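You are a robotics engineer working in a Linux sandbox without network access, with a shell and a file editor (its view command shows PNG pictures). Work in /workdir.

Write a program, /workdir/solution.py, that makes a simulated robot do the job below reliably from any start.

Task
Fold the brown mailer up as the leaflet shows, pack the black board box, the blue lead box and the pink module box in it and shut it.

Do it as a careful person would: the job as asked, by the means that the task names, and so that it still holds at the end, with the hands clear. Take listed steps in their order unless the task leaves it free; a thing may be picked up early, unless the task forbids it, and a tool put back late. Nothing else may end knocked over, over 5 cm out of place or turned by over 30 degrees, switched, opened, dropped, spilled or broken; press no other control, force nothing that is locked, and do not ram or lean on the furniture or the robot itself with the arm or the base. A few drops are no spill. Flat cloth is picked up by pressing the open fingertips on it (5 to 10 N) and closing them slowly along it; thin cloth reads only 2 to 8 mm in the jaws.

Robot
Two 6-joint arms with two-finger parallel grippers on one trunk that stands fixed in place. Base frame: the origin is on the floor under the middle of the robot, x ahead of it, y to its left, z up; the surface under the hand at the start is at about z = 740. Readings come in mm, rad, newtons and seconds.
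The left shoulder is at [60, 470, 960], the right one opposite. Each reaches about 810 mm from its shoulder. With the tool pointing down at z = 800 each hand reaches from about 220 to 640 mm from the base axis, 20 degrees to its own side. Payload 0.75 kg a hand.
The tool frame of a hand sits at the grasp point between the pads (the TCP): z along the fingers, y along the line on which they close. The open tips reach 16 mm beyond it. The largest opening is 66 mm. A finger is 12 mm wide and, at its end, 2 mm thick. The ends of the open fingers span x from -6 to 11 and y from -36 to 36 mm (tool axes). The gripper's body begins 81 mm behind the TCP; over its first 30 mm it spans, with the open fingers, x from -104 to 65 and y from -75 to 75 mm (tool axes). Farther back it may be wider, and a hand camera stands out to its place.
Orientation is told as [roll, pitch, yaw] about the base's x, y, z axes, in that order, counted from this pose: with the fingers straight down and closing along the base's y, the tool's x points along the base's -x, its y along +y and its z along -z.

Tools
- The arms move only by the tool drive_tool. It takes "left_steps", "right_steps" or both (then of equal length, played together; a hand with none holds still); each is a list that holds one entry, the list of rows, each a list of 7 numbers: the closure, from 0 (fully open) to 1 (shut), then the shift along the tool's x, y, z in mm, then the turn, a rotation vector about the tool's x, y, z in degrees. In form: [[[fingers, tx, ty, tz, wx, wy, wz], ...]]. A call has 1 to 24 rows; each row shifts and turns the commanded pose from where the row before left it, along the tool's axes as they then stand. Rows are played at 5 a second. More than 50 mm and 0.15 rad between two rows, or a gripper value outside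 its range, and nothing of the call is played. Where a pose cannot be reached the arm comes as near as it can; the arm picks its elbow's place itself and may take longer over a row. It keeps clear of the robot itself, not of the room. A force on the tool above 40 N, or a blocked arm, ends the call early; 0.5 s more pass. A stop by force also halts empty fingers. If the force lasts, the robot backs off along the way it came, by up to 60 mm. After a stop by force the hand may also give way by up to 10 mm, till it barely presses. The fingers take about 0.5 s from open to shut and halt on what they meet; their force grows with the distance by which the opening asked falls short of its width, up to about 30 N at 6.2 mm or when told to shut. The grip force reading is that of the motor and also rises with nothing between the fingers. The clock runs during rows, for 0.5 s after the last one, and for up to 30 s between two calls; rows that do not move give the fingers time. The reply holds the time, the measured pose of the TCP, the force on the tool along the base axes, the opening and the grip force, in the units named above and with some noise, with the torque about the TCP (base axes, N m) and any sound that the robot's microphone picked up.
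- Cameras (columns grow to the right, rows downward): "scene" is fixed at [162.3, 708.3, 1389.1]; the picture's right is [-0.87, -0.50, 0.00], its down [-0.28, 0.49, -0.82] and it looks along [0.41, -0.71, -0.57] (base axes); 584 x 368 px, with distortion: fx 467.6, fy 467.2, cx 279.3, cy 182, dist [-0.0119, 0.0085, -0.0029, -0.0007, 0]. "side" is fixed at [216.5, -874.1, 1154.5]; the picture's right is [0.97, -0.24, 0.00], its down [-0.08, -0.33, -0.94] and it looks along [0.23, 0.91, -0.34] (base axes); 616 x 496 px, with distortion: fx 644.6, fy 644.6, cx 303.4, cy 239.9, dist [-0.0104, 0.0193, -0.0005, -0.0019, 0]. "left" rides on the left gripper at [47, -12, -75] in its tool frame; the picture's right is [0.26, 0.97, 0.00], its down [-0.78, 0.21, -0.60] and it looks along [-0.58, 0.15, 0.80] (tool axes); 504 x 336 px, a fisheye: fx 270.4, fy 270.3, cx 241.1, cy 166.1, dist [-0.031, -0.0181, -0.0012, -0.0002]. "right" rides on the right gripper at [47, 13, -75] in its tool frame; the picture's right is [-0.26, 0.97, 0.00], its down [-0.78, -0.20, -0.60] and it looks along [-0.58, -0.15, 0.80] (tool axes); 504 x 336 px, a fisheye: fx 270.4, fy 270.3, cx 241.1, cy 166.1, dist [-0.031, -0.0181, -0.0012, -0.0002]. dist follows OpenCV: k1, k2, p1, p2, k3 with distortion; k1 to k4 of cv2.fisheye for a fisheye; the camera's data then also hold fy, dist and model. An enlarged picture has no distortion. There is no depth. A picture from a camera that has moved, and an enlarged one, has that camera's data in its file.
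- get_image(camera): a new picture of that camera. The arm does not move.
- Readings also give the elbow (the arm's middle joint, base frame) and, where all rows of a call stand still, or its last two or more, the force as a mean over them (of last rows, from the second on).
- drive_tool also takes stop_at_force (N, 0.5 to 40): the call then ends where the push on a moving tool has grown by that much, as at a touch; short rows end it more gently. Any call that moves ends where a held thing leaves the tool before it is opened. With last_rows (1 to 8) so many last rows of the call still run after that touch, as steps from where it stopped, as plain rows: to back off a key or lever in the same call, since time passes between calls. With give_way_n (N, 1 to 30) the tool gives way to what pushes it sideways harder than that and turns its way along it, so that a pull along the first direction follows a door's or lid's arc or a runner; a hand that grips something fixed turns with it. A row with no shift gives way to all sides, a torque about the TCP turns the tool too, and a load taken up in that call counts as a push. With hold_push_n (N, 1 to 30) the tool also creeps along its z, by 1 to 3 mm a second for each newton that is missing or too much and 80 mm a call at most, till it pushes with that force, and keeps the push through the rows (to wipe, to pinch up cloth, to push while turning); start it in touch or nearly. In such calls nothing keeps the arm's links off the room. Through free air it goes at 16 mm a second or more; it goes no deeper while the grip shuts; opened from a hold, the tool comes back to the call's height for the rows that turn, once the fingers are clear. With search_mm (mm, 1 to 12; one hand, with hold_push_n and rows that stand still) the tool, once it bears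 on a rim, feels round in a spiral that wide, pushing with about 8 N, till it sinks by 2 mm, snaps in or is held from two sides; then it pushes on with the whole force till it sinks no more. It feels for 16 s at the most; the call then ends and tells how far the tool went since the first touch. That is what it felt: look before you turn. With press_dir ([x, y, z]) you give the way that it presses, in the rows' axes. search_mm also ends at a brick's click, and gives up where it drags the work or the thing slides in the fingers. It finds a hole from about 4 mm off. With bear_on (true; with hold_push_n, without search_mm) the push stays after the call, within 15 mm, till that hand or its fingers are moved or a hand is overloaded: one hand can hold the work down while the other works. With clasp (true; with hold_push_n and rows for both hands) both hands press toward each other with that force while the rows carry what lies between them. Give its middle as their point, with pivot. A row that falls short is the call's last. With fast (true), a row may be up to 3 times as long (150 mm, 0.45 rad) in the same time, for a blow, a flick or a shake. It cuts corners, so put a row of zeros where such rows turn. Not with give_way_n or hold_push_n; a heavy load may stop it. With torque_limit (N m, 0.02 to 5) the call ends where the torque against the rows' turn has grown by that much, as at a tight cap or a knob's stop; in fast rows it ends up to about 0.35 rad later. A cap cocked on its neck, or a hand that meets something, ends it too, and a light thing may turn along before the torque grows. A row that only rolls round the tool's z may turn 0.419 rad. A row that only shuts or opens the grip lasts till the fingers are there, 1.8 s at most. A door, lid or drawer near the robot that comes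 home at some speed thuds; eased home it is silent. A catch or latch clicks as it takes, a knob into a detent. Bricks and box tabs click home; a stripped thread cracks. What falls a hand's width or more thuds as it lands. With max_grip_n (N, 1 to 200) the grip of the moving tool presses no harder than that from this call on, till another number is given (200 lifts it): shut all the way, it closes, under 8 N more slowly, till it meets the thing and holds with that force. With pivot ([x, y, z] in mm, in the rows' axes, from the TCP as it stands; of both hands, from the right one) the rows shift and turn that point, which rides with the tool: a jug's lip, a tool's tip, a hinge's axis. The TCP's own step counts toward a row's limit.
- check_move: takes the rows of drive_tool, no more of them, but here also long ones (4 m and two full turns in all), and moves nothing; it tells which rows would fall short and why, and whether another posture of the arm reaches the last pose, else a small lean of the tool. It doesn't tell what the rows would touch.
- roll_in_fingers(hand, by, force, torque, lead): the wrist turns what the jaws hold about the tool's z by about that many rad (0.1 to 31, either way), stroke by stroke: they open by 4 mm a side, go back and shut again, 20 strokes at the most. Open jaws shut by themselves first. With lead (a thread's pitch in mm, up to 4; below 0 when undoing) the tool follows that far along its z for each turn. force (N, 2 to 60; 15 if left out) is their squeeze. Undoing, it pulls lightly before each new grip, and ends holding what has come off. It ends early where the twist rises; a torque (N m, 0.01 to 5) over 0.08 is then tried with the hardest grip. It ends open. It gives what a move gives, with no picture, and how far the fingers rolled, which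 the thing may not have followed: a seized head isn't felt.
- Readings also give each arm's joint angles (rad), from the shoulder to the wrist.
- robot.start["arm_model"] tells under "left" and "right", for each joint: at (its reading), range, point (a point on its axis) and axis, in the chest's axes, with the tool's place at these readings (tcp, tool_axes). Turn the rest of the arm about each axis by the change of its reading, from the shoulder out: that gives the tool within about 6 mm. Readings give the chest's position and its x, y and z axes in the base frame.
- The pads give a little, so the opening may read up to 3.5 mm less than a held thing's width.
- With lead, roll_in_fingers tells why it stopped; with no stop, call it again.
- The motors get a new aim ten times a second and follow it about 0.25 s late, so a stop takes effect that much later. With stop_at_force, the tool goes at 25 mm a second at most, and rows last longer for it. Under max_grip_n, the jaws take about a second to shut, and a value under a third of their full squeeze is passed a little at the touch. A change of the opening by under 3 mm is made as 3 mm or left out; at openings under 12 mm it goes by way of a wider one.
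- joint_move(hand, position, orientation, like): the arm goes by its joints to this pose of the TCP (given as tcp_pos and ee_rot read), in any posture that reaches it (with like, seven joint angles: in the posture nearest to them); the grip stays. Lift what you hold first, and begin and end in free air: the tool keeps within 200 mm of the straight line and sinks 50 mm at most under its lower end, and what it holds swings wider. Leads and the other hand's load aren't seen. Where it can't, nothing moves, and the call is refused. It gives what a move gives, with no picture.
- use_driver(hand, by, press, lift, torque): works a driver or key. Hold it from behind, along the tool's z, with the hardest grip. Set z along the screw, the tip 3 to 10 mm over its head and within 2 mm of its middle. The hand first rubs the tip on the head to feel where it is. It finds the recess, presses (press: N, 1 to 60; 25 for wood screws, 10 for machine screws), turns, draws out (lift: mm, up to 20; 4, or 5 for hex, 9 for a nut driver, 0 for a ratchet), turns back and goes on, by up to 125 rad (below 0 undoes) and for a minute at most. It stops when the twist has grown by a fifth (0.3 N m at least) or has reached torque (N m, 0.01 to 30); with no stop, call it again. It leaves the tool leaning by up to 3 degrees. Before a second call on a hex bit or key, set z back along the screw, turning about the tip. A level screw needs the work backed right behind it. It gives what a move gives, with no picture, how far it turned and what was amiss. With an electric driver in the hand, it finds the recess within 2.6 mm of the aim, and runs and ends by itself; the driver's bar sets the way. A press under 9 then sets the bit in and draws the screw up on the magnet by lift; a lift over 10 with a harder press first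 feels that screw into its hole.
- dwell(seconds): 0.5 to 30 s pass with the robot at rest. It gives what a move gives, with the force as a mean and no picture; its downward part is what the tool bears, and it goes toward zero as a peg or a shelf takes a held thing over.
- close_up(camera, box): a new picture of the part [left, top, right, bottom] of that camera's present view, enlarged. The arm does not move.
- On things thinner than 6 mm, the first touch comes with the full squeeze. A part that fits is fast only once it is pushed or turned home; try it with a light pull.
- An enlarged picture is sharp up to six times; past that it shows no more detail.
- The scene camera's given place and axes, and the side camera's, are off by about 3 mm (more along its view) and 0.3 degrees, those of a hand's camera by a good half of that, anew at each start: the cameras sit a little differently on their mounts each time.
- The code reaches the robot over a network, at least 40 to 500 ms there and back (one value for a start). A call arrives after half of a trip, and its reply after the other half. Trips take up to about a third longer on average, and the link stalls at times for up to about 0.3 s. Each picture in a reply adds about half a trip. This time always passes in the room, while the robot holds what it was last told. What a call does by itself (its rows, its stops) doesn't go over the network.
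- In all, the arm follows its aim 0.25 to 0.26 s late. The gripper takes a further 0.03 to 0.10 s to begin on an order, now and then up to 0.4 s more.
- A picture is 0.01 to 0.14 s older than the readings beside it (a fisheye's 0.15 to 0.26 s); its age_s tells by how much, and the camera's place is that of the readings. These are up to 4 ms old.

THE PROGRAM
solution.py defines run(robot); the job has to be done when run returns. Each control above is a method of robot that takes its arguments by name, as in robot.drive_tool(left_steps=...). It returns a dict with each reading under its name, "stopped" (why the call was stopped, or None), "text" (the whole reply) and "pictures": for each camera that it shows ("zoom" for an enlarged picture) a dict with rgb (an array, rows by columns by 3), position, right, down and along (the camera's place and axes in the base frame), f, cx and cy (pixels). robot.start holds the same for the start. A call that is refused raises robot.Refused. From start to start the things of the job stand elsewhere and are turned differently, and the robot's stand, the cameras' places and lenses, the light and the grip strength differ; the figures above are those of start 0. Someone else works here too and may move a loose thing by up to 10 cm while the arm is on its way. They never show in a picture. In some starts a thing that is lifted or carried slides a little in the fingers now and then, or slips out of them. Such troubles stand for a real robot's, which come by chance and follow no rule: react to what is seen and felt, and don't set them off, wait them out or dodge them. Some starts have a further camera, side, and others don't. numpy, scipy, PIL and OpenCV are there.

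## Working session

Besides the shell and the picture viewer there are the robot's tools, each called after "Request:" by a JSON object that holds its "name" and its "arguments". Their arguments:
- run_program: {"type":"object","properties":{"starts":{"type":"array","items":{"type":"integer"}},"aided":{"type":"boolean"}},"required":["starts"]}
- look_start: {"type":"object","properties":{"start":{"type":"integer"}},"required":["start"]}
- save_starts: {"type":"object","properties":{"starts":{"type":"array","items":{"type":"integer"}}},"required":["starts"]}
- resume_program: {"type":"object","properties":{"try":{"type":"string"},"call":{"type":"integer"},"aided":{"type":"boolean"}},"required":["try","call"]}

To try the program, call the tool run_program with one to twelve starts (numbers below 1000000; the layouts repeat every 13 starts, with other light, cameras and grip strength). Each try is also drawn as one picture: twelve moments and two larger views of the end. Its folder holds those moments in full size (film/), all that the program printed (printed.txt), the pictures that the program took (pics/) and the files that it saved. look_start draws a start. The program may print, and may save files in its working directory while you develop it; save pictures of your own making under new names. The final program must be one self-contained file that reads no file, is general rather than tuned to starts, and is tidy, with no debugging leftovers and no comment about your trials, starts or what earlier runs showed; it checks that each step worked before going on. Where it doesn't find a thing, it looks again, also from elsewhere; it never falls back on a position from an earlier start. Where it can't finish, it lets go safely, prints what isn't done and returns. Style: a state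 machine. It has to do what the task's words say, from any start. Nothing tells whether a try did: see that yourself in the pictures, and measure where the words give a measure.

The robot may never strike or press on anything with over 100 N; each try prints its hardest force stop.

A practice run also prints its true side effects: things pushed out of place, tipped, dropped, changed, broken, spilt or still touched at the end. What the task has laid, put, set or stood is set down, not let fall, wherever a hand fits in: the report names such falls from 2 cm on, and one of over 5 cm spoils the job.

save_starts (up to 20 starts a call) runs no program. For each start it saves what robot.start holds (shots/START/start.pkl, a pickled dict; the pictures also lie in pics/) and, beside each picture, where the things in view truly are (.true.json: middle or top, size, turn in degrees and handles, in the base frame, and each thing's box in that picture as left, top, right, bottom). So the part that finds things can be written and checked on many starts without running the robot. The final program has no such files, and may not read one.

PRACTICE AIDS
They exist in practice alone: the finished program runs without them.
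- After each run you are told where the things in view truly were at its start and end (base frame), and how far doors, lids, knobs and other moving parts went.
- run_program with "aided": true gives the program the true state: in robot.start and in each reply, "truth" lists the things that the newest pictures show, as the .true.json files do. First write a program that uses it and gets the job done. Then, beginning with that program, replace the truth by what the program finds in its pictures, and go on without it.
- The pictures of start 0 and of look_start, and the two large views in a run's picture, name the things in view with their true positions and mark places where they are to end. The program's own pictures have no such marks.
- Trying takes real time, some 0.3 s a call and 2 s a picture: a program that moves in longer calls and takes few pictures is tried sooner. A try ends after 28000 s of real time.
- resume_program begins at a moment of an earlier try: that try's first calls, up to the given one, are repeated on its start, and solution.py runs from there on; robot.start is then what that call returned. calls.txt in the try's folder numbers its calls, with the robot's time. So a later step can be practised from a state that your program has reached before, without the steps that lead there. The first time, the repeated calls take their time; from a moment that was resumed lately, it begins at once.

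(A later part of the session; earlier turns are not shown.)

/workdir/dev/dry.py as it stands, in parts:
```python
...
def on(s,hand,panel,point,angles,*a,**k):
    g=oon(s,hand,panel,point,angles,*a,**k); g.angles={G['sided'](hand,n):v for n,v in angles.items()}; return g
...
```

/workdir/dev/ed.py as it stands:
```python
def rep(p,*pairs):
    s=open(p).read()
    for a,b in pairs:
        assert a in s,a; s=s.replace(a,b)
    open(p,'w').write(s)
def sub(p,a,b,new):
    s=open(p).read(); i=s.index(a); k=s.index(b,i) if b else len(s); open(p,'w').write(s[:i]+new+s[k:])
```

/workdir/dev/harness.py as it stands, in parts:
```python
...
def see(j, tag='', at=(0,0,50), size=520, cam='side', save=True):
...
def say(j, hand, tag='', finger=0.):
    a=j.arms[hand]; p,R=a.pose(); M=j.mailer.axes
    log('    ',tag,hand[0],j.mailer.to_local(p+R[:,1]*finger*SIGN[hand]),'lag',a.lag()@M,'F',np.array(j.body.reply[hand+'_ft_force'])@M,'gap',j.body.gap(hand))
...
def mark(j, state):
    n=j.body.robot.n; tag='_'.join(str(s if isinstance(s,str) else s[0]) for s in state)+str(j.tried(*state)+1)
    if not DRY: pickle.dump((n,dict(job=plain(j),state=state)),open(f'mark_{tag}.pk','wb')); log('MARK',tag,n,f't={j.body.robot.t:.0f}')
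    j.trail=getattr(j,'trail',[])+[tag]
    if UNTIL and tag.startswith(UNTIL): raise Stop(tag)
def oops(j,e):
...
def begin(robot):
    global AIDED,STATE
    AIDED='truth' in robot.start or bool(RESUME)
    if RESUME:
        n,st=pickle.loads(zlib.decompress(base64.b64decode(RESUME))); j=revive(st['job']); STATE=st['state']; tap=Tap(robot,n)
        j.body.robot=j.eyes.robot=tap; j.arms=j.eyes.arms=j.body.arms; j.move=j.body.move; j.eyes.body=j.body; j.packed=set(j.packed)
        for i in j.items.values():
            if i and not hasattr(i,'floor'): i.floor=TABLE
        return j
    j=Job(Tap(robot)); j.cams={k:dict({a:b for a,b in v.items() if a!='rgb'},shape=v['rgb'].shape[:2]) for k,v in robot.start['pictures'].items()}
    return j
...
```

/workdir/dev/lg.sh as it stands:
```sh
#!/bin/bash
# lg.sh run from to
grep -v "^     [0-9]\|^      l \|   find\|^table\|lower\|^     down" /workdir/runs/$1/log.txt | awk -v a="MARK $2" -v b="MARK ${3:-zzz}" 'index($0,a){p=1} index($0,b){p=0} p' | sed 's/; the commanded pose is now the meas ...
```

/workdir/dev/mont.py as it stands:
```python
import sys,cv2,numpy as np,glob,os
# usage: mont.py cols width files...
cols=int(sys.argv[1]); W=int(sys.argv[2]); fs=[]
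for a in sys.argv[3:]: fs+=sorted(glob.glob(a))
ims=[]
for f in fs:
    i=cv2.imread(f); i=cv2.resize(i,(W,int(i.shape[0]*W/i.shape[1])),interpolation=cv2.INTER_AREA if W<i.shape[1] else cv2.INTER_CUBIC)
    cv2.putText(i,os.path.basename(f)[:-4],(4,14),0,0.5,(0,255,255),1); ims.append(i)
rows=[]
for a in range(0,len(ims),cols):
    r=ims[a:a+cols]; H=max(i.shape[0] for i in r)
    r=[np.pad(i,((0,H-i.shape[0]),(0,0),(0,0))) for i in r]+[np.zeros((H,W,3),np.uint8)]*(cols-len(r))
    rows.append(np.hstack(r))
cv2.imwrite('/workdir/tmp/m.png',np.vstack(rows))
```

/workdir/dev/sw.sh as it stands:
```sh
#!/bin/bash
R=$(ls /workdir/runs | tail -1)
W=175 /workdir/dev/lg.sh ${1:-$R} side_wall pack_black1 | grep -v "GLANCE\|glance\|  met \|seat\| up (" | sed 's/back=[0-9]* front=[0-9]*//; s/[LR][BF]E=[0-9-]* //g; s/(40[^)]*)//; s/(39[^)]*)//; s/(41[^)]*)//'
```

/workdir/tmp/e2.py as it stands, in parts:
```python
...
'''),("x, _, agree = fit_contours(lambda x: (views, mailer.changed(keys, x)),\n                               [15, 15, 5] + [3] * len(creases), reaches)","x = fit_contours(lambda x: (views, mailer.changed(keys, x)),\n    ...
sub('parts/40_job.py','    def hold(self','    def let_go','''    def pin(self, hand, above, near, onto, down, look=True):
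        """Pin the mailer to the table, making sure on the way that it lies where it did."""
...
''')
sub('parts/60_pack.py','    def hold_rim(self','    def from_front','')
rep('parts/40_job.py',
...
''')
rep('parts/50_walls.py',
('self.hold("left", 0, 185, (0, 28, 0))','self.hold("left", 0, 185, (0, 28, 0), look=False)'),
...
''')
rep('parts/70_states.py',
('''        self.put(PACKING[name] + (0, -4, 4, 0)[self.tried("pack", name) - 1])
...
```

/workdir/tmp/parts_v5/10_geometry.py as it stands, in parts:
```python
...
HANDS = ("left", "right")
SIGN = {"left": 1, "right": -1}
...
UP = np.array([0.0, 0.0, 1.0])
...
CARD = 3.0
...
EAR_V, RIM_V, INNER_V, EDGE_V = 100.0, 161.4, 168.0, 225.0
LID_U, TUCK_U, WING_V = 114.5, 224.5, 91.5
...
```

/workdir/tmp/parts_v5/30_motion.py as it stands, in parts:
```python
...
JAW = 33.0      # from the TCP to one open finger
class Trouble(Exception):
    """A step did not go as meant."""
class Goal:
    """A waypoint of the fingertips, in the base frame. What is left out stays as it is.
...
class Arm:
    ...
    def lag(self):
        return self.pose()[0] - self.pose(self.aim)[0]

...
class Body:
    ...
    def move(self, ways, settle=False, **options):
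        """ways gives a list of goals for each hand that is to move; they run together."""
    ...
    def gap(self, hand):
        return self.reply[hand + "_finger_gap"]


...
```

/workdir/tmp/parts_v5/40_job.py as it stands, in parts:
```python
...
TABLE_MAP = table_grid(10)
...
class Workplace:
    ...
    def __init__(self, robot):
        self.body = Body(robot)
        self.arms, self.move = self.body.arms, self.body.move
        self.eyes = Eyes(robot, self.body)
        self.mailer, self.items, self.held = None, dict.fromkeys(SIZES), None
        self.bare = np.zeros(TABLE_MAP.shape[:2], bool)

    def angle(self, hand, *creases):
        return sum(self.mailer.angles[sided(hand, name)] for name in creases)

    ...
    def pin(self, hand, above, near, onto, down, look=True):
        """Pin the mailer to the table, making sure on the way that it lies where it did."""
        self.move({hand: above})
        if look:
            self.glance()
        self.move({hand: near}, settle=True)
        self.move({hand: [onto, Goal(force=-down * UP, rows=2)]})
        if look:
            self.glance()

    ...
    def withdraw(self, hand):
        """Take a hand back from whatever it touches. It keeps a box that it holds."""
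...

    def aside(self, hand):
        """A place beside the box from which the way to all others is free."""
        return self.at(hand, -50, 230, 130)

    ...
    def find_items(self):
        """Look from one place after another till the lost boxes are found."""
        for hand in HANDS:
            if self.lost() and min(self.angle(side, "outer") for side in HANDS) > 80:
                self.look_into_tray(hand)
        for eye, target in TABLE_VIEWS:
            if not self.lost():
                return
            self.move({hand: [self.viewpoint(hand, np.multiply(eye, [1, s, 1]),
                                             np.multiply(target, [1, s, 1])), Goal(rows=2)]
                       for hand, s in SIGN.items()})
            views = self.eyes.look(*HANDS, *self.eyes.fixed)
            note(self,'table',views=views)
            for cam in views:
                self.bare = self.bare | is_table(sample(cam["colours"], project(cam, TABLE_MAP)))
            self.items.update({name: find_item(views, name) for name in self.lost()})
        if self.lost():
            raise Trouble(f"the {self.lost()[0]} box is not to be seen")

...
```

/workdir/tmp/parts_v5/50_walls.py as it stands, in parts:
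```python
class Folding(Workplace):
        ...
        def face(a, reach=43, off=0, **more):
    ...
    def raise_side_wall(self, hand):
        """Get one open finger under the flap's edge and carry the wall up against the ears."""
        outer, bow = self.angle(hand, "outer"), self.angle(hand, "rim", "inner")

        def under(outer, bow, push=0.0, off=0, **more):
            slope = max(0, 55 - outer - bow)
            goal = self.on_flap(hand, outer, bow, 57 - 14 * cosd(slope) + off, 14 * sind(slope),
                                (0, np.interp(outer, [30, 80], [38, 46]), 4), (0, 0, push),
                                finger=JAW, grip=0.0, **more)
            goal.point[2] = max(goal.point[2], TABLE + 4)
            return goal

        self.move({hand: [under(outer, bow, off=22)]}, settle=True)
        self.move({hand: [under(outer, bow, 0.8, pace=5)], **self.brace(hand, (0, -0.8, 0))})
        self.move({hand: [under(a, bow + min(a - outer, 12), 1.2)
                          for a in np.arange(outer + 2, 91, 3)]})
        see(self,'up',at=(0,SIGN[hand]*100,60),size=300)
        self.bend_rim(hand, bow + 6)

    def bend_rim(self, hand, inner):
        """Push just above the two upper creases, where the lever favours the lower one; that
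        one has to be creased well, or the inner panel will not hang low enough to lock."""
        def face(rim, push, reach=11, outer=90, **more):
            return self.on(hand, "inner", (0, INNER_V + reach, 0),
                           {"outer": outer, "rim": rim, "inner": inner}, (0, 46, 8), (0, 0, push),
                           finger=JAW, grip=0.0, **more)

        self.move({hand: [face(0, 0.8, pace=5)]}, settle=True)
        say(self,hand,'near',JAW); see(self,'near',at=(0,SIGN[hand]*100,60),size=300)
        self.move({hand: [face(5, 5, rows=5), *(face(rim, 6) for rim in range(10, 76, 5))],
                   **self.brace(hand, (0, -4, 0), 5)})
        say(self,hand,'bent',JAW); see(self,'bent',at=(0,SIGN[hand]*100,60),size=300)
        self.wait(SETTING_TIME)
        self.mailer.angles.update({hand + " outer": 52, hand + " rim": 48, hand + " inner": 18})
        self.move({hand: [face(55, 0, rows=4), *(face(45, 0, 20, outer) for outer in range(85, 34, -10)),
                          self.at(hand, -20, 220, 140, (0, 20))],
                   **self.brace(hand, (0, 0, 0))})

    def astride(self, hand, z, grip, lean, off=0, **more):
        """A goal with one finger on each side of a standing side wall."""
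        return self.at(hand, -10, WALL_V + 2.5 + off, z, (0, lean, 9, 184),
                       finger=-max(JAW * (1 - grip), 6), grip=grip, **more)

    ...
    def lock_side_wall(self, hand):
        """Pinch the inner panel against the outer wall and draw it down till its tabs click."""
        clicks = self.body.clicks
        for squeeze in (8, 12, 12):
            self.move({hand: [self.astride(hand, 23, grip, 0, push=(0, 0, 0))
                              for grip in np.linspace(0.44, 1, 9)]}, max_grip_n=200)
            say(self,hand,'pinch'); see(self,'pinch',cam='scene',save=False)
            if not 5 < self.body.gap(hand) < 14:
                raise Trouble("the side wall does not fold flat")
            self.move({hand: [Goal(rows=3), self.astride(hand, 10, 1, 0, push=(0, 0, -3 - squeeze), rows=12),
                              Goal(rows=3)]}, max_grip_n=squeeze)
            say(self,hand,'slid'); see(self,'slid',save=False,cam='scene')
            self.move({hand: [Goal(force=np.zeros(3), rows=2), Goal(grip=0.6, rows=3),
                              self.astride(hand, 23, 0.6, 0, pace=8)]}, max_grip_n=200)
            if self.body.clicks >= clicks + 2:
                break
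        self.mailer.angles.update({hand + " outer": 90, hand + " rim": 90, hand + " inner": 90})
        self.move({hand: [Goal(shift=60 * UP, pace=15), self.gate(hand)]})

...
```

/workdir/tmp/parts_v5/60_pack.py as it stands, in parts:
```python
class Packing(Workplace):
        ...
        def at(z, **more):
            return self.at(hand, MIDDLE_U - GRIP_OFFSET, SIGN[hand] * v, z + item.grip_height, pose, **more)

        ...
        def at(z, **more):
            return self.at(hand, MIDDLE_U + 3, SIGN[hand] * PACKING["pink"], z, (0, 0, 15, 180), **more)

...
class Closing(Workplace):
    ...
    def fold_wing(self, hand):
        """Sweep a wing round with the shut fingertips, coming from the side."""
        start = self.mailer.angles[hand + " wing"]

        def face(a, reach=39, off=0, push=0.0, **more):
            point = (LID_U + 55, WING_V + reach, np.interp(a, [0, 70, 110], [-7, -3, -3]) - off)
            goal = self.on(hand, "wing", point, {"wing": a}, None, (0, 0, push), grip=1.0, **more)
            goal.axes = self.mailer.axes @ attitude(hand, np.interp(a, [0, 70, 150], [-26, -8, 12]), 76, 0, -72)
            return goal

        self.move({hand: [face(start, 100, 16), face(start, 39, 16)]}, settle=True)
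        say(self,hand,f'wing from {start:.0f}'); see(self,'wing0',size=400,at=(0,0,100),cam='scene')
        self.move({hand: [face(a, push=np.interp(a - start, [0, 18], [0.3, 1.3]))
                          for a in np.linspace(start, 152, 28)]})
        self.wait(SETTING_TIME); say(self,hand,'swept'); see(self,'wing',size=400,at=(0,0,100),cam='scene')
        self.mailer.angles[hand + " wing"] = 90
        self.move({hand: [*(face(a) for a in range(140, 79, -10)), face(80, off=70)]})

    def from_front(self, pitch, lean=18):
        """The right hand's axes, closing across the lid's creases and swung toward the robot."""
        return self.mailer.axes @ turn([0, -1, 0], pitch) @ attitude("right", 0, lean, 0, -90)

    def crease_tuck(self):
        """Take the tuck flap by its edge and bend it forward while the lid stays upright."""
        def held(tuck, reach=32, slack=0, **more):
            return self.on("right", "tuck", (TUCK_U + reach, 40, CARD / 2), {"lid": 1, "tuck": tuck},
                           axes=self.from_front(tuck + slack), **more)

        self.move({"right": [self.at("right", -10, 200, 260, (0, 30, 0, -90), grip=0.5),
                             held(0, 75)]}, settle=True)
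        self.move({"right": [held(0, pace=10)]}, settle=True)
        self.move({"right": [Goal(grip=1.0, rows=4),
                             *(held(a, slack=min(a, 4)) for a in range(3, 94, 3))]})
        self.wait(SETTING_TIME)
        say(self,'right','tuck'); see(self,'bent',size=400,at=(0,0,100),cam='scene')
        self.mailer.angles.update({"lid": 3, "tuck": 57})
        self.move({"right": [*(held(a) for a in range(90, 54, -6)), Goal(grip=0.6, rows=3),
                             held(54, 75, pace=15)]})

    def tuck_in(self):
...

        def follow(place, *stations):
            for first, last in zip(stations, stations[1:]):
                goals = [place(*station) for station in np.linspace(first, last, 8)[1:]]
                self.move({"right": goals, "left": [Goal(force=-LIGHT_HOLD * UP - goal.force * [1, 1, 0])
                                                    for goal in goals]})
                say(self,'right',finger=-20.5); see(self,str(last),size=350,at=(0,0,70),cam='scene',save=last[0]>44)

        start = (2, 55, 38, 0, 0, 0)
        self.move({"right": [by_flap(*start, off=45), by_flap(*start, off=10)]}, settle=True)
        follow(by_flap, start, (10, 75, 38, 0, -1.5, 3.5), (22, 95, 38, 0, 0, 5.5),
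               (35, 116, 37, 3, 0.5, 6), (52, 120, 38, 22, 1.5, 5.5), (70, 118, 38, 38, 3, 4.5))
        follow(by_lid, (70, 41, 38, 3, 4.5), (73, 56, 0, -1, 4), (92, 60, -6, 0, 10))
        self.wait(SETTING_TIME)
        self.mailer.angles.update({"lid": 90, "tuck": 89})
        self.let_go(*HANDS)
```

```bash
cd /workdir; for s in 25 26 28 33 34; do grep -B1 "MARK side_wall_left1" runs/074_start$s/log.txt | head -1 | cut -c1-110; grep "LBE=" runs/074_start$s/log.txt | grep LFE | sed -n 3,3p | cut -c1-120; done; python3 - <<'E'
import sys; sys.path.insert(0,'dev')
from ed import rep
rep('parts/50_walls.py',
("""        self.move({hand: [under(a, bow + min(a - outer, 12), 1.2)
                          for a in np.arange(outer + 2, 91, 3)]})
""","""        for part in np.array_split(np.arange(outer + 2, 91, 3),5):
            self.move({hand: [under(a, bow + min(a - outer, 12), 1.2) for a in part]}); say(self,hand,f'{part[-1]:.0f}',JAW); see(self,'r',at=(0,SIGN[hand]*120,60),size=300,cam='scene')
"""))
E
echo "SEE=True; UNTIL='recover'" | python3 dev/mk.py 074_start33 side_wall_left1; sed -i 's/^    if UNTIL and tag.startswith(UNTIL): raise Stop(tag)/    if UNTIL and tag.startswith(UNTIL): raise Stop(tag)/' dev/harness.py; echo "SEE=True; UNTIL=('recover','pack')" | python3 dev/mk.py 074_start33 side_wall_left1
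```

```text
LOOK 535 405 -17 2.2 err -5.0 0.5 0.2 RO=90(90) front=89(89) back=89(89) | RI=86
LOOK 548 410 -24 0.8 err 1.6 -1.5 -0.2 RO=91(90) front=89(89) back=88(88) | LBE=90 RBE=90 RI=87
LOOK 673 418 -20 -0.4 err 1.3 -1.5 -0.4 LO=90(90) front=89(90) back=90(89) | LBE=90 LFE=90 LI=86 RBE=90 RI=87
LOOK 514 407 -20 2.3 err 7.2 -1.7 0.3 RO=90(90) front=90(90) back=89(89) | RI=86
LOOK 495 405 -20 2.2 err 5.7 -2.4 -0.8 RO=90(90) front=88(88) back=89(90) | RI=86 RR=94
LOOK 546 407 -20 2.1 err -4.3 2.4 0.1 RO=89(90) front=90(90) back=89(89) | RBE=90 RI=86
074_start33 call 495
074_start33 call 495
```

Request:
{"name": "resume_program", "arguments": {"try": "074_start33", "call": 495, "aided": true}}

```text
start 33: the program ran to its end; ended at 1096 s after 64 calls; force stops 0; side effects: sample mailer is still touched; picture: runs/075_start33/film.png
truly, at the start (base frame, mm): brown mailer middle [344.0, -89.0, 741.0], turned -66.0 degrees; black board box middle [668.0, -170.0, 749.0], turned -155.0 degrees; brown mailer inside top [347.0, -87.0, 743.0], turned -66.0 degrees; blue lead box middle [407.0, 271.0, 750.0], turned -6.0 degrees; pink module box middle [327.0, -406.0, 757.0], turned 159.0 degrees; brown mailer left back ear middle [370.0, 59.0, 741.0], turned to 0.0 degrees (shut 90.0, open 0.0); brown mailer left outer wall middle [290.0, 32.0, 741.0], turned to -0.0 degrees (shut 90.0, open 0.0); brown mailer left wall top middle [276.0, 62.0, 741.0], turned to 0.0 degrees (shut 90.0, open 0.0); brown mailer left inner wall middle [264.0, 91.0, 741.0], turned to 0.0 degrees (shut 90.0, open 0.0); brown mailer back wall middle [422.0, -54.0, 741.0], turned to -0.0 degrees (shut 90.0, open 0.0); brown mailer left lid wing middle [453.0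, 84.0, 741.0], turned to 0.0 degrees (shut 90.0, open 0.0); brown mailer left front ear middle [216.0, -9.0, 741.0], turned to -0.0 degrees (shut 90.0, open 0.0); brown mailer right front ear middle [318.0, -237.0, 741.0], turned to -0.0 degrees (shut 90.0, open 0.0); brown mailer right wall top middle [411.0, -239.0, 741.0], turned to 0.0 degrees (shut 90.0, open 0.0); brown mailer right inner wall middle [424.0, -268.0, 741.0], turned to 0.0 degrees (shut 90.0, open 0.0); brown mailer lid middle [498.0, -20.0, 741.0], turned to -0.0 degrees (shut 90.0, open 0.0)
truly, at the end (base frame, mm): brown mailer middle [399.0, -19.0, 741.0], turned -87.0 degrees; black board box middle [545.0, -414.0, 749.0], turned -5.0 degrees; brown mailer inside top [403.0, -19.0, 743.0], turned -87.0 degrees; blue lead box middle [407.0, 347.0, 750.0], turned 11.0 degrees; pink module box middle [327.0, -406.0, 757.0], turned 159.0 degrees; brown mailer right inner wall middle [403.0, -115.0, 771.0], turned to 85.8 degrees (shut 90.0, open 0.0); brown mailer right outer wall middle [404.0, -122.0, 771.0], turned to 89.5 degrees (shut 90.0, open 0.0); brown mailer right front ear middle [371.0, -120.0, 770.0], turned to 89.5 degrees (shut 90.0, open 0.0); brown mailer right back ear middle [435.0, -117.0, 769.0], turned to 89.5 degrees (shut 90.0, open 0.0); brown mailer right wall top middle [404.0, -119.0, 799.0], turned to 93.5 degrees (shut 90.0, open 0.0); brown mailer front wall middle [342.0, -21.0, 770.0], turned to 88.8 degrees (shut 90.0, open 0.0); brown mailer back wall middle [456.0, -16.0, 771.0], turned to 89.6 degrees (shut 90.0, open 0.0); brown mailer lid middle [456.0, -16.0, 854.0], turned to 0.2 degrees (shut 90.0, open 0.0); brown mailer right lid wing middle [463.0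, -129.0, 855.0], turned to -4.3 degrees (shut 90.0, open 0.0); brown mailer left inner wall middle [392.0, 137.0, 803.0], turned to 64.4 degrees (shut 90.0, open 0.0); brown mailer left front ear middle [363.0, 78.0, 770.0], turned to 94.5 degrees (shut 90.0, open 0.0)
truly, parts that move: brown mailer left back ear turns from 90 (shut) to 0 (open) degrees: 0 at the start, -70.2 to 147 on the way, 87.8 at the end; brown mailer left outer wall turns from 90 (shut) to 0 (open) degrees: -0 at the start, -0.4 to 70.9 on the way, 70.9 at the end; brown mailer left wall top turns from 90 (shut) to 0 (open) degrees: 0 at the start, -0.8 to 12.4 on the way, 1.4 at the end; brown mailer left inner wall turns from 90 (shut) to 0 (open) degrees: 0 at the start, -0.1 to 109 on the way, 64.4 at the end; brown mailer back wall turns from 90 (shut) to 0 (open) degrees: -0 at the start, -0.1 to 159.6 on the way, 89.6 at the end; brown mailer left lid wing turns from 90 (shut) to 0 (open) degrees: 0 at the start, 0 to 0.2 on the way, 0.1 at the end; brown mailer left front ear turns from 90 (shut) to 0 (open) degrees: -0 at the start, -67.8 to 157.8 on the way, 94.5 at the end; brown mailer right front ear turns from 90 (shut) to 0 (open) degrees: -0 at the start, -67.8 to 150.3 on the way, 89.5 at the end
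trouble: the side wall has not come up
 .. recover1
```

```bash
cd /workdir; R=$(ls runs | tail -1); W=150 dev/lg.sh $R side_wall_left1 | grep -v "GLANCE\|glance\|seat" | sed 's/RBE.*//' | head -20;  grep "^     [0-9]" runs/$R/log.txt; python3 dev/mont.py 3 480 "runs/$R/s0[1-6].png"
```

```text
MARK side_wall_left1 495 t=0
     met 1.3 l [ -5.5 223.    0.8] lag [-5.  -1.9  0.9] F [-2.3 12.3  2.5] gap 65.9
LOOK 528 405 -22 2.0 err 5.6 -2.6 -1.0 LO=-1(0) LR=24(-0) LI=-2(23) | RI=86 RR=94
  T 0 r (399.0, -19.0, 741.0, 3.0, 0) back=90 front=88 LI=38 LO=18 LR=6 
  T 1 r (399.0, -19.0, 741.0, 3.0, 0) back=90 front=88 LI=38 LO=37 LR=7 
  T 2 r (399.0, -19.0, 741.0, 3.0, 0) back=90 front=88 LI=42 LO=52 LR=8 
  T 3 r (399.0, -19.0, 741.0, 3.0, 0) back=90 front=88 LI=42 LO=69 LR=8 
  T 4 r (399.0, -19.0, 741.0, 3.0, 0) back=90 front=88 LI=42 LO=85 LR=8 
  T 5 up (399.0, -19.0, 741.0, 3.0, 0) back=90 front=88 LI=42 LO=85 LR=8 
     near l [ 0.7 98.2 76.8] lag [ 0.8 -1.2  0. ] F [-1.9  2.5  2.2] gap 65.9
  T 6 near (399.0, -19.0, 741.0, 3.0, 0) back=90 front=88 LFE=94 LI=88 LO=61 LR=10 
     bent l [-6.8 81.  61.5] lag [-7.8 -5.   0.9] F [-5.2  1.9 10. ] gap 65.4
  T 7 bent (399.0, -19.0, 741.0, 3.0, 0) back=90 front=89 LFE=98 LI=109 LO=70 LR=10 
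LOOK 559 405 -21 1.8 err 5.8 -1.9 -1.2 LO=27(71) LR=35(1) LI=34(64) | RI=86 RR=94
TROUBLE the side wall has not come up ['do_side_wall']
MARK recover1 559 t=1095
real 91.14560103416443
     19 l [ -2.5 185.2  61.9] lag [-2.2 -5.4  5. ] F [-0.3  0.9 -3.8] gap 65.9
     37 l [ -3.3 162.6  86.5] lag [-2.8 -6.   5.1] F [-0.1 -0.4 -2.9] gap 65.9
     55 l [ -2.6 134.6 102.3] lag [-2.2 -6.   4.4] F [-2.3  3.6  2.2] gap 65.9
     73 l [ -1.1 105.2 109.2] lag [-0.6 -3.7  4.2] F [-2.5  2.4  1.1] gap 65.9
     91 l [ -2.1  73.4 105.2] lag [-1.9 -3.3  3.4] F [-2.8  3.4 -0.2] gap 65.9
```

View /workdir/tmp/m.png

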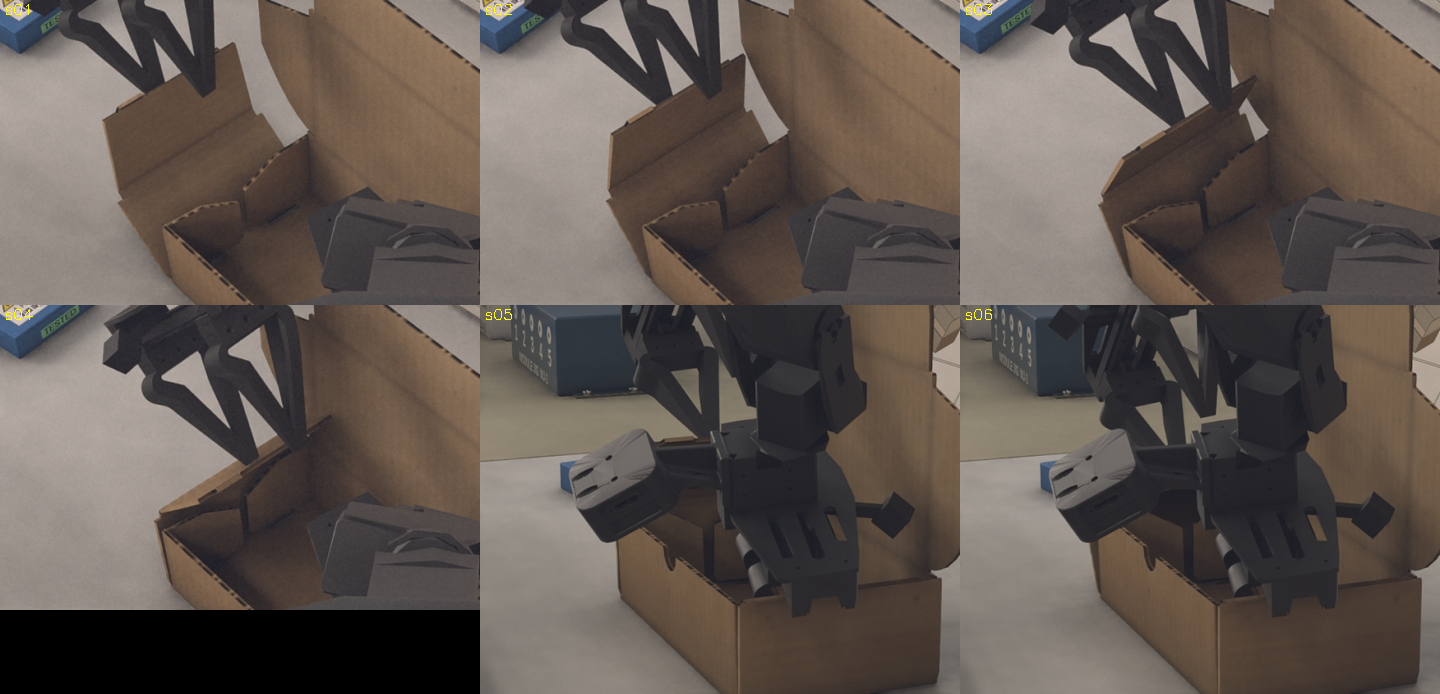

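```bash
cd /workdir; python3 - <<'E'
import sys; sys.path.insert(0,'dev')
from ed import rep, sub
rep('parts/50_walls.py',
("""        for part in np.array_split(np.arange(outer + 2, 91, 3),5):
            self.move({hand: [under(a, bow + min(a - outer, 12), 1.2) for a in part]}); say(self,hand,f'{part[-1]:.0f}',JAW); see(self,'r',at=(0,SIGN[hand]*120,60),size=300,cam='scene')
        see(self,'up',at=(0,SIGN[hand]*100,60),size=300)
        self.bend_rim(hand, bow + 6)
""","""        self.move({hand: [under(a, bow + min(a - outer, 12), 1.2)
                          for a in np.arange(outer + 2, 91, 3)]})
        see(self,'up',at=(0,SIGN[hand]*100,60),size=300,cam='scene')
        self.move({hand: [under(a, bow + 4) for a in range(84, 25, -7)]})
        self.bend_rim(hand, max(bow, 18) + 4)
"""),
("""        self.move({hand: [face(0, 0.8, pace=5)]}, settle=True)
        say(self,hand,'near',JAW); see(self,'near',at=(0,SIGN[hand]*100,60),size=300)
""","""        self.move({hand: [face(0, 0, outer=30, pace=10)]}, settle=True)
        say(self,hand,'free',JAW); see(self,'free',at=(0,SIGN[hand]*100,60),size=300,cam='scene')
        self.move({hand: [face(0, np.interp(outer, [36, 70], [0, 1.5]), outer=outer)
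                          for outer in range(33, 91, 3)]})
        say(self,hand,'near',JAW); see(self,'near',at=(0,SIGN[hand]*100,60),size=300,cam='scene')
"""),
("""            self.move({hand: [self.astride(hand, 23, grip, 0, push=(0, 0, 0))
                              for grip in np.linspace(0.44, 1, 9)]}, max_grip_n=200)
            say(self,hand,'pinch'); see(self,'pinch',cam='scene',save=False)
            if not 5 < self.body.gap(hand) < 14:
""","""            self.move({hand: [self.astride(hand, z, grip, 0, push=(0, 0, 0))
                              for z, grip in np.linspace((22, 0.44), (27, 1), 9)]}, max_grip_n=200)
            say(self,hand,'pinch'); see(self,'pinch',cam='scene',save=False)
            if self.body.gap(hand) > 11:        # the tabs are dragging on the floor
                self.move({hand: [self.astride(hand, 33, 1, 0, push=(0, 0, 3), rows=4), Goal(rows=2)]})
                say(self,hand,'pinch up')
            if not 5 < self.body.gap(hand) < 20:
"""))
rep('parts/70_states.py',("""        for hand in HANDS:
            self.withdraw(hand)
        if self.mailer:
""","""        self.withdraw_both()
        if self.mailer:
"""),
("""        for hand in HANDS:
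            with suppress(Trouble, self.body.robot.Refused):
                self.withdraw(hand)
""","""        self.withdraw_both()
"""))
rep('parts/40_job.py',("""    def aside(self, hand):""","""    def withdraw_both(self):
        \"\"\"The hand that pins the mailer leaves last, so that the other does not drag it along.\"\"\"
        for hand in sorted(HANDS, key=lambda hand: hand == self.pinning):
            with suppress(Trouble, self.body.robot.Refused):
                self.withdraw(hand)

    def aside(self, hand):"""),
("""        self.move({hand: [onto, Goal(force=-down * UP, rows=2)]})
""","""        self.move({hand: [onto, Goal(force=-down * UP, rows=2)]})
        self.pinning = hand
"""),
("""        self.bare = np.zeros(TABLE_MAP.shape[:2], bool)
""","""        self.bare, self.pinning = np.zeros(TABLE_MAP.shape[:2], bool), None
"""))
rep('dev/harness.py',("j.packed=set(j.packed)","j.packed=set(j.packed); j.pinning=None"))
E
echo "SEE=True; UNTIL=('recover','pack')" | python3 dev/mk.py 074_start33 side_wall_left1;  W=150 dev/lg.sh 074_start26 wing_right1 lid3 | grep -v "GLANCE\|glance\|items" | sed 's/ | .*//; s/, the commanded.*//'
```

```text
074_start33 call 495
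MARK wing_right1 833 t=1551
     wing from -4 r [  85.6 -127.9  112.4] lag [ 0.6  0.6 -1.7] F [ 5.6  1.8 -2.9] gap 0.0
     swept r [ 40.  -58.  114.9] lag [4.6 1.2 0.1] F [-3.2 -2.7  1.2] gap 0.0
LOOK 866 420 -19 -0.4 err 2.2 -1.4 -0.4 lid=-2(-2) RW=92(91)
MARK wing_left1 866 t=1618
     wing from 0 l [ 83.2 130.4 113.4] lag [-0.3 -0.3  0. ] F [ 4.8 -2.3 -1.4] gap 0.0
     swept l [ 61.2  75.8 121.4] lag [24.1 16.6  5.9] F [-0.3  8.9  2. ] gap 0.0
LOOK 899 422 -16 0.3 err 1.1 -1.2 0.3 lid=13(11) LW=20(21)
MARK wing_left2 899 t=1690
     wing from 20 l [ 56.  134.6 121.8] lag [ 3.2 -1.6  6.9] F [-0.9  0.6 -1.3] gap 0.0
     swept l [ 28.   56.7 112.4] lag [ 5.  -2.5  4.2] F [-3.8  2.3  0.4] gap 0.0
LOOK 932 426 -14 0.2 err 1.6 -1.7 0.2 lid=7(7) LW=73(74)
MARK centre_3983 932 t=1762
     drew l [-21.2  93.6  56.1] lag [-3.9 -3.4  1.4] F [ 5.2 -1.8  4.8] gap 13.8
     drew r [ -16.2 -109.9   55.2] lag [ 1.8 -0.4  0.6] F [6.3 1.  6.6] gap 14.4
   ! 962 ['stopped in row 4 (right hand): the held thing left the tool']
LOOK 971 405 -23 -3.9 err 2.0 -1.7 0.1
MARK wing_left3 971 t=1799
     wing from 73 l [ 19.6 122.1 110.7] lag [-0.1 -0.4  0. ] F [-2.6 -0.3  1.6] gap 0.0
     swept l [ 33.3  60.8 115.3] lag [4.7 1.6 3.6] F [-3.5  2.5  0.4] gap 0.0
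LOOK 1002 407 -22 -3.8 err 1.6 -2.0 0.2 lid=7(7) LW=95(92)
MARK lid1 1002 t=1864
   ! 1020 ['stopped in row 1 (right hand): the force on the tool passed its limit at 43 N
TROUBLE the arm was stopped: stopped in row 1 (right hand): the force on the tool passed its limit at 43 N
MARK recover2 1020 t=1891
LOOK 1036 408 -20 -2.9 err 1.9 -1.2 0.1 lid=8(9) tuck=0(0)
MARK lid2 1036 t=1910
     tuck r [ 23.8 -39.4 178.8] lag [-0.   0.6 11.3] F [-8.2 -9.6  9.5] gap 0.0
LOOK 1064 452 -9 19.1 err 1.6 -2.0 0.1 lid=33(32) tuck=2(3)
TROUBLE the tuck flap has stayed straight ['do_lid']
MARK recover3 1064 t=1972
LOOK 1080 445 -16 14.6 err 1.6 -1.7 -0.4 lid=32(30) tuck=2(3)
MARK centre_3984 1080 t=1996
     drew l [-19.5 103.   55.9] lag [-9.  -2.   1.2] F [ 1.  -2.3  6. ] gap 14.7
     drew r [-60.7 -99.8  55.1] lag [ 1.8 -5.   0.4] F [6.7 0.2 7.1] gap 15.4
   ! 1108 ['stopped in row 3 (right hand): the held thing left the tool']
LOOK 1117 433 -17 6.8 err 1.3 -1.4 -0.2
MARK centre_3985 1117 t=2035
     drew l [-18.6 102.6  55.4] lag [-5.4 -0.3  0.8] F [ 4.9 -3.   4.6] gap 14.4
     drew r [ -39.6 -104.8   55.8] lag [-2.  -2.7  1.1] F [5.9 1.1 7.2] gap 14.4
LOOK 1152 388 -25 -5.9 err 2.0 -1.6 0.1
```

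Request:
{"name": "resume_program", "arguments": {"try": "074_start33", "call": 495, "aided": true}}

```text
start 33: the program ran to its end; ended at 1188 s after 92 calls; force stops 0; side effects: none; picture: runs/076_start33/film.png
truly, at the start (base frame, mm): brown mailer middle [344.0, -89.0, 741.0], turned -66.0 degrees; black board box middle [668.0, -170.0, 749.0], turned -155.0 degrees; brown mailer inside top [347.0, -87.0, 743.0], turned -66.0 degrees; blue lead box middle [407.0, 271.0, 750.0], turned -6.0 degrees; pink module box middle [327.0, -406.0, 757.0], turned 159.0 degrees; brown mailer left back ear middle [370.0, 59.0, 741.0], turned to 0.0 degrees (shut 90.0, open 0.0); brown mailer left outer wall middle [290.0, 32.0, 741.0], turned to -0.0 degrees (shut 90.0, open 0.0); brown mailer left wall top middle [276.0, 62.0, 741.0], turned to 0.0 degrees (shut 90.0, open 0.0); brown mailer left inner wall middle [264.0, 91.0, 741.0], turned to 0.0 degrees (shut 90.0, open 0.0); brown mailer back wall middle [422.0, -54.0, 741.0], turned to -0.0 degrees (shut 90.0, open 0.0); brown mailer left lid wing middle [453.0, 84.0, 741.0], turned to 0.0 degrees (shut 90.0, open 0.0); brown mailer left front ear middle [216.0, -9.0, 741.0], turned to -0.0 degrees (shut 90.0, open 0.0); brown mailer right front ear middle [318.0, -237.0, 741.0], turned to -0.0 degrees (shut 90.0, open 0.0); brown mailer right wall top middle [411.0, -239.0, 741.0], turned to 0.0 degrees (shut 90.0, open 0.0); brown mailer right inner wall middle [424.0, -268.0, 741.0], turned to 0.0 degrees (shut 90.0, open 0.0); brown mailer lid middle [498.0, -20.0, 741.0], turned to -0.0 degrees (shut 90.0, open 0.0)
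truly, at the end (base frame, mm): brown mailer middle [401.0, -17.0, 741.0], turned -88.0 degrees; black board box middle [545.0, -414.0, 749.0], turned -5.0 degrees; brown mailer inside top [405.0, -17.0, 743.0], turned -88.0 degrees; blue lead box middle [407.0, 347.0, 750.0], turned 11.0 degrees; pink module box middle [327.0, -406.0, 757.0], turned 159.0 degrees; brown mailer left lid wing middle [454.0, 98.0, 855.0], turned to 0.1 degrees (shut 90.0, open 0.0); brown mailer right lid wing middle [463.0, -128.0, 855.0], turned to -4.2 degrees (shut 90.0, open 0.0); brown mailer right wall top middle [404.0, -117.0, 799.0], turned to 93.4 degrees (shut 90.0, open 0.0); brown mailer left wall top middle [398.0, 83.0, 799.0], turned to 90.8 degrees (shut 90.0, open 0.0); brown mailer tuck flap middle [458.0, -15.0, 935.0], turned to 0.1 degrees (shut 90.0, open 0.0); brown mailer left front ear middle [366.0, 82.0, 769.0], turned to 89.5 degrees (shut 90.0, open 0.0); brown mailer right outer wall middle [404.0, -121.0, 771.0], turned to 89.5 degrees (shut 90.0, open 0.0); brown mailer right inner wall middle [404.0, -114.0, 771.0], turned to 85.9 degrees (shut 90.0, open 0.0); brown mailer left outer wall middle [398.0, 86.0, 771.0], turned to 89.5 degrees (shut 90.0, open 0.0); brown mailer left inner wall middle [398.0, 79.0, 771.0], turned to 88.5 degrees (shut 90.0, open 0.0); brown mailer lid middle [458.0, -15.0, 854.0], turned to 0.2 degrees (shut 90.0, open 0.0)
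truly, parts that move: brown mailer left back ear turns from 90 (shut) to 0 (open) degrees: 0 at the start, 0 to 90 on the way, 89.5 at the end; brown mailer left outer wall turns from 90 (shut) to 0 (open) degrees: -0 at the start, -0.1 to 90.4 on the way, 89.5 at the end; brown mailer left wall top turns from 90 (shut) to 0 (open) degrees: 0 at the start, -1.1 to 93.8 on the way, 90.8 at the end; brown mailer left inner wall turns from 90 (shut) to 0 (open) degrees: 0 at the start, -0.1 to 107.4 on the way, 88.5 at the end; brown mailer back wall turns from 90 (shut) to 0 (open) degrees: -0 at the start, -0 to 89.6 on the way, 89.6 at the end; brown mailer left lid wing turns from 90 (shut) to 0 (open) degrees: 0 at the start, 0 to 0.1 on the way, 0.1 at the end; brown mailer left front ear turns from 90 (shut) to 0 (open) degrees: -0 at the start, -0 to 94.3 on the way, 89.5 at the end; brown mailer right front ear turns from 90 (shut) to 0 (open) degrees: -0 at the start, -0 to 89.5 on the way, 89.5 at the end
 .. pack_black1
```

```bash
cd /workdir; sed -i 's/| sed .s\/back=/| sed "s\/RI=8. RO=9.*\/\/" | sed '"'"'s\/back=/' dev/sw.sh; dev/sw.sh
```

```text
MARK side_wall_left1 495 t=0
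LOOK 525 405 -21 1.7 err 6.1 -2.1 -0.3 LO=-1(0) LR=20(-0) LI=2(21) | RI=86 RR=94
     free l [  0.3 166.8  45.4] lag [0.4 0.1 3.3] F [ 1.4 -0.2 -2.4] gap 65.9
  T 1 free   LI=26 LO=40 
     near l [-3.4 96.5 79.1] lag [-3.3 -3.1  2.4] F [-1.8  4.   1.7] gap 65.9
  T 2 near   LI=30 LO=90 LR=5 
     bent l [-2.2 83.4 61.5] lag [-3.1 -2.6  0.5] F [-2.7  1.4  6.7] gap 65.4
  T 3 bent   LI=42 LO=90 LR=72 
LOOK 551 405 -21 1.4 err 6.0 -3.1 -0.6 LO=47(47) LR=29(46) LI=44(26) | RI=86 RR=94
     before l [-10.1 142.   95.2] lag [-0.6 -0.  -0.2] F [ 1.2 -1.4  0.6] gap 65.9
  T 4 before   LI=26 LO=47 LR=46 
     rolled l [-10.4  61.3  59.2] lag [-0.5  3.3 -0.3] F [-2.6  3.5  1.9] gap 53.4
  T 5 rolled   LI=36 LO=82 LR=68 
     low l [-7.2 64.9 27.1] lag [-0.2 -0.1  2.6] F [-1.6  3.6  1.8] gap 41.0
  T 6 down   LI=43 LO=90 LR=94 
     pinch l [-8.3 99.7 29.8] lag [ 1.3 -0.   2.8] F [ 1.7 -1.8 -4. ] gap 8.7
  T  pinch   LI=107 LO=90 LR=73 
   ! 566 ['heard: click, click']
     slid l [-9.9 99.7 10.7] lag [-0.3  0.   0.6] F [ 2.8 -1.4  9.4] gap 10.1
  T  slid   LI=99 LO=90 LR=82 
LOOK 587 406 -20 1.3 err 5.5 -3.0 -0.7 LO=90(90) front=89(89) back=89(90) | RI=86 RR=93
```

```bash
cd /workdir; grep -n -A3 '"wing"' parts/10_geometry.py | head -8; grep -n "LID_U, \|WING_V" parts/10_geometry.py | head -3; grep -h "swept" runs/07[04]*/log.txt | cut -c6-60
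```

```text
139:                ("wing", "lid", WING_V, wing),
140-                ("outer", "floor", WALL_V,
141-                 [(-57.5, WALL_V), (-57.5, RIM_V + 1), (57.5, RIM_V + 1), (57.5, WALL_V)]),
142-                ("rim", side + " outer", RIM_V,
114:LID_U, TUCK_U, WING_V = 114.5, 224.5, 91.5
127:        "back": ("floor", (WALL_U, 0), (0, -1), mirrored([(WALL_U, 100.5), (LID_U, 100.5)])),
128:        "lid": ("back", (LID_U, 0), (0, -1), mirrored([(LID_U, 93), (225.5, 93)])),
swept r [ 40.1 -59.3 116.1] lag [ 4.5 -0.1  1.4] F [-3.
swept l [ 41.8  62.3 116. ] lag [4.4 3.1 0.7] F [-3.9  
swept r [ 40.9 -58.8 118.5] lag [6.7 0.4 3.9] F [-4.1 -
swept l [ 42.2  57.8 118.8] lag [ 5.3 -1.4  3.3] F [-3.
swept r [ 41.  -57.1 116.7] lag [5.7 2.1 2.3] F [-2.4 -
swept l [ 39.3  59.4 115. ] lag [ 1.9  0.2 -0.2] F [-2.
swept r [ 41.5 -58.3 115.5] lag [6.6 0.9 0.9] F [-3.8 -
swept l [ 39.4  59.5 122. ] lag [2.8 0.3 6.7] F [-3.5  
swept r [ 40.5 -60.7 116.1] lag [ 5.  -1.5  1.2] F [-3.
swept l [ 64.5  77.9 118.7] lag [27.2 18.8  3.1] F [-0.
swept l [ 27.6  58.1 111.8] lag [ 2.  -1.1  1.7] F [-3.
swept r [ 40.  -58.  114.9] lag [4.6 1.2 0.1] F [-3.2 -
swept l [ 61.2  75.8 121.4] lag [24.1 16.6  5.9] F [-0.
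swept l [ 28.   56.7 112.4] lag [ 5.  -2.5  4.2] F [-3.
swept l [ 33.3  60.8 115.3] lag [4.7 1.6 3.6] F [-3.5  
swept r [ 42.  -59.1 116.2] lag [6.5 0.1 1.3] F [-3.  -
swept l [ 39.9  59.1 118. ] lag [ 3.  -0.1  2.6] F [-2.
```

```bash
cd /workdir; grep -n -B1 -A2 "wing = " parts/10_geometry.py
```

```text
132-    ear = [(59.5, EAR_V), (59.5, 149), (64, 153), (97, 153), (111, 128), (112.5, EAR_V)]
133:    wing = [(116, WING_V), (116, 95), (122, 108), (132, 120), (146, 132), (162, 141),
134-            (201, 141), (218.5, WING_V)]
135-    for side, s in SIGN.items():
```

```bash
cd /workdir; python3 - <<'E'
import sys; sys.path.insert(0,'dev')
from ed import rep, sub
rep('parts/50_walls.py',
("""        def face(rim, push, reach=11, outer=90, **more):
            return self.on(hand, "inner", (0, INNER_V + reach, 0),""","""        def face(outer, rim, reach, push=0, **more):
            return self.on(hand, "inner", (0, INNER_V + reach, 0),"""),
("""        self.move({hand: [face(0, 0, outer=30, pace=10)]}, settle=True)
""","""        self.move({hand: [face(30, 0, 10, pace=10)]}, settle=True)
        reach = 10 - np.clip(self.arms[hand].lag()[2], -3, 3)
"""),
("""        self.move({hand: [face(0, np.interp(outer, [36, 70], [0, 1.5]), outer=outer)
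                          for outer in range(33, 91, 3)]})
""","""        self.move({hand: [face(a, 0, reach, np.interp(a, [36, 70], [0, 1.5])) for a in range(33, 91, 3)]})
"""),
("""[face(5, 5, rows=5), *(face(rim, 6) for rim in range(10, 76, 5))]""","""[face(90, 5, reach, 5, rows=5), *(face(90, a, reach, 6) for a in range(10, 81, 5))]"""),
("""[face(55, 0, rows=4), *(face(45, 0, 20, outer) for outer in range(85, 34, -10)),""","""[face(90, 55, reach, rows=4), *(face(a, 45, 15) for a in range(85, 34, -10)),"""),
('''        """Push just above the two upper creases, where the lever favours the lower one; that
        one has to be creased well, or the inner panel will not hang low enough to lock."""''',
'''        """Take the wall up again just above its two upper creases, where the lever favours the
        lower one; unless that is creased well, the inner panel hangs too high to lock."""'''))
rep('parts/60_pack.py',
("""        \"\"\"Sweep a wing round with the shut fingertips, coming from the side.\"\"\"
        start = self.mailer.angles[hand + " wing"]
""","""        \"\"\"Sweep a wing round with the shut fingertips, coming from the side. The lid gives way
        at first, and the fingers follow it.\"\"\"
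        start, lid = self.angle(hand, "wing"), self.angle(hand, "lid")
"""),
("""            point = (LID_U + 55, WING_V + reach, np.interp(a, [0, 70, 110], [-7, -3, -3]) - off)
            goal = self.on(hand, "wing", point, {"wing": a}, None, (0, 0, push), grip=1.0, **more)
""","""            point = (LID_U + 47, WING_V + reach, np.interp(a, [0, 70, 110], [-7, -3, -3]) - off)
            angles = {"wing": a, "lid": lid + push * np.interp(a, [60, 100], [6, 0])}
            goal = self.on(hand, "wing", point, angles, None, (0, 0, push), grip=1.0, **more)
"""),
("""        def held(tuck, reach=32, slack=0, **more):
            return self.on("right", "tuck", (TUCK_U + reach, 40, CARD / 2), {"lid": 1, "tuck": tuck},
                           axes=self.from_front(tuck + slack), **more)

        self.move({"right": [self.at("right", -10, 200, 260, (0, 30, 0, -90), grip=0.5),
                             held(0, 75)]}, settle=True)
        self.move({"right": [held(0, pace=10)]}, settle=True)
        self.move({"right": [Goal(grip=1.0, rows=4),
                             *(held(a, slack=min(a, 4)) for a in range(3, 94, 3))]})
""","""        def held(lid, tuck, reach=32, slack=0, **more):
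            return self.on("right", "tuck", (TUCK_U + reach, 40, CARD / 2), {"lid": lid, "tuck": tuck},
                           axes=self.from_front(lid + tuck + slack), **more)

        lid, tuck = self.mailer.angles["lid"], self.mailer.angles["tuck"]
        self.move({"right": [self.at("right", -10, 200, 260, (0, 30, 0, -90), grip=0.4),
                             held(lid, tuck, 75)]}, settle=True)
        self.move({"right": [held(lid, tuck, pace=10)]}, settle=True)
        self.move({"right": [Goal(grip=1.0, rows=4)]})
        say(self,'right','grasp')
        if self.body.gap("right") < 0.8:
            raise Trouble("the tuck flap is not in the fingers")
        upright = 1 - max(lid - 3, 0)       # a lid that leans forward is bent back by as much
        self.move({"right": [held(upright, tuck, pace=5),
                             *(held(upright, a, slack=min(a - tuck, 3)) for a in np.arange(tuck + 3, 94, 3))]})
"""),
("""[*(held(a) for a in range(90, 54, -6)), Goal(grip=0.6, rows=3),
                             held(54, 75, pace=15)]""","""[*(held(1, a) for a in range(90, 54, -6)), Goal(grip=0.6, rows=3),
                             held(1, 54, 75, pace=15)]"""),
("""        start = (2, 55, 38, 0, 0, 0)
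""","""        start = (min(self.mailer.angles["lid"], 10), 55, 38, 0, 0, 0)
"""))
rep('parts/60_pack.py',("""        upright = 1 - max(lid - 3, 0)       # a lid that leans forward is bent back by as much
        self.move({"right": [held(upright, tuck, pace=5),
                             *(held(upright, a, slack=min(a - tuck, 3)) for a in np.arange(tuck + 3, 94, 3))]})
""","""        self.move({"right": [held(1, tuck, pace=5),
                             *(held(1, a, slack=min(a - tuck, 3)) for a in np.arange(tuck + 3, 94, 3))]})
"""))
E
echo "" | python3 dev/mk.py; timeout 550 python3 dev/dry.py -b -l 0 2>&1 | grep -v "jump\|plate" | grep -i "FAIL\|ok\|lim\|DONE\|wing\|tuck\|Error\|rim" | tail -8 | cut -c1-150; echo "SEE=True" | python3 dev/mk.py 074_start26 wing_left1
```

```text
do_pack:2015>spread:1718 rBODY-tuck[36-36/37 5]
do_pack:2015>spread:1720 rBODY-tuck[0-0/2 5] rBODY-lid[1-1/2 6]
do_pack:2015>spread:1722 rBODY-lid[15-17/28 5] rBODY-tuck[17-19/28 5]
do_wing:2023>fold_wing:1753 rBODY-RW[0-27/28 5]
do_wing:2023>fold_wing:1757 rBODY-RW[0-9/10 5]
do_wing:2024>leave_contents:1735 rBODY-RW[0-2/42 5]
ALL DONE
dry ok
074_start26 call 866
```

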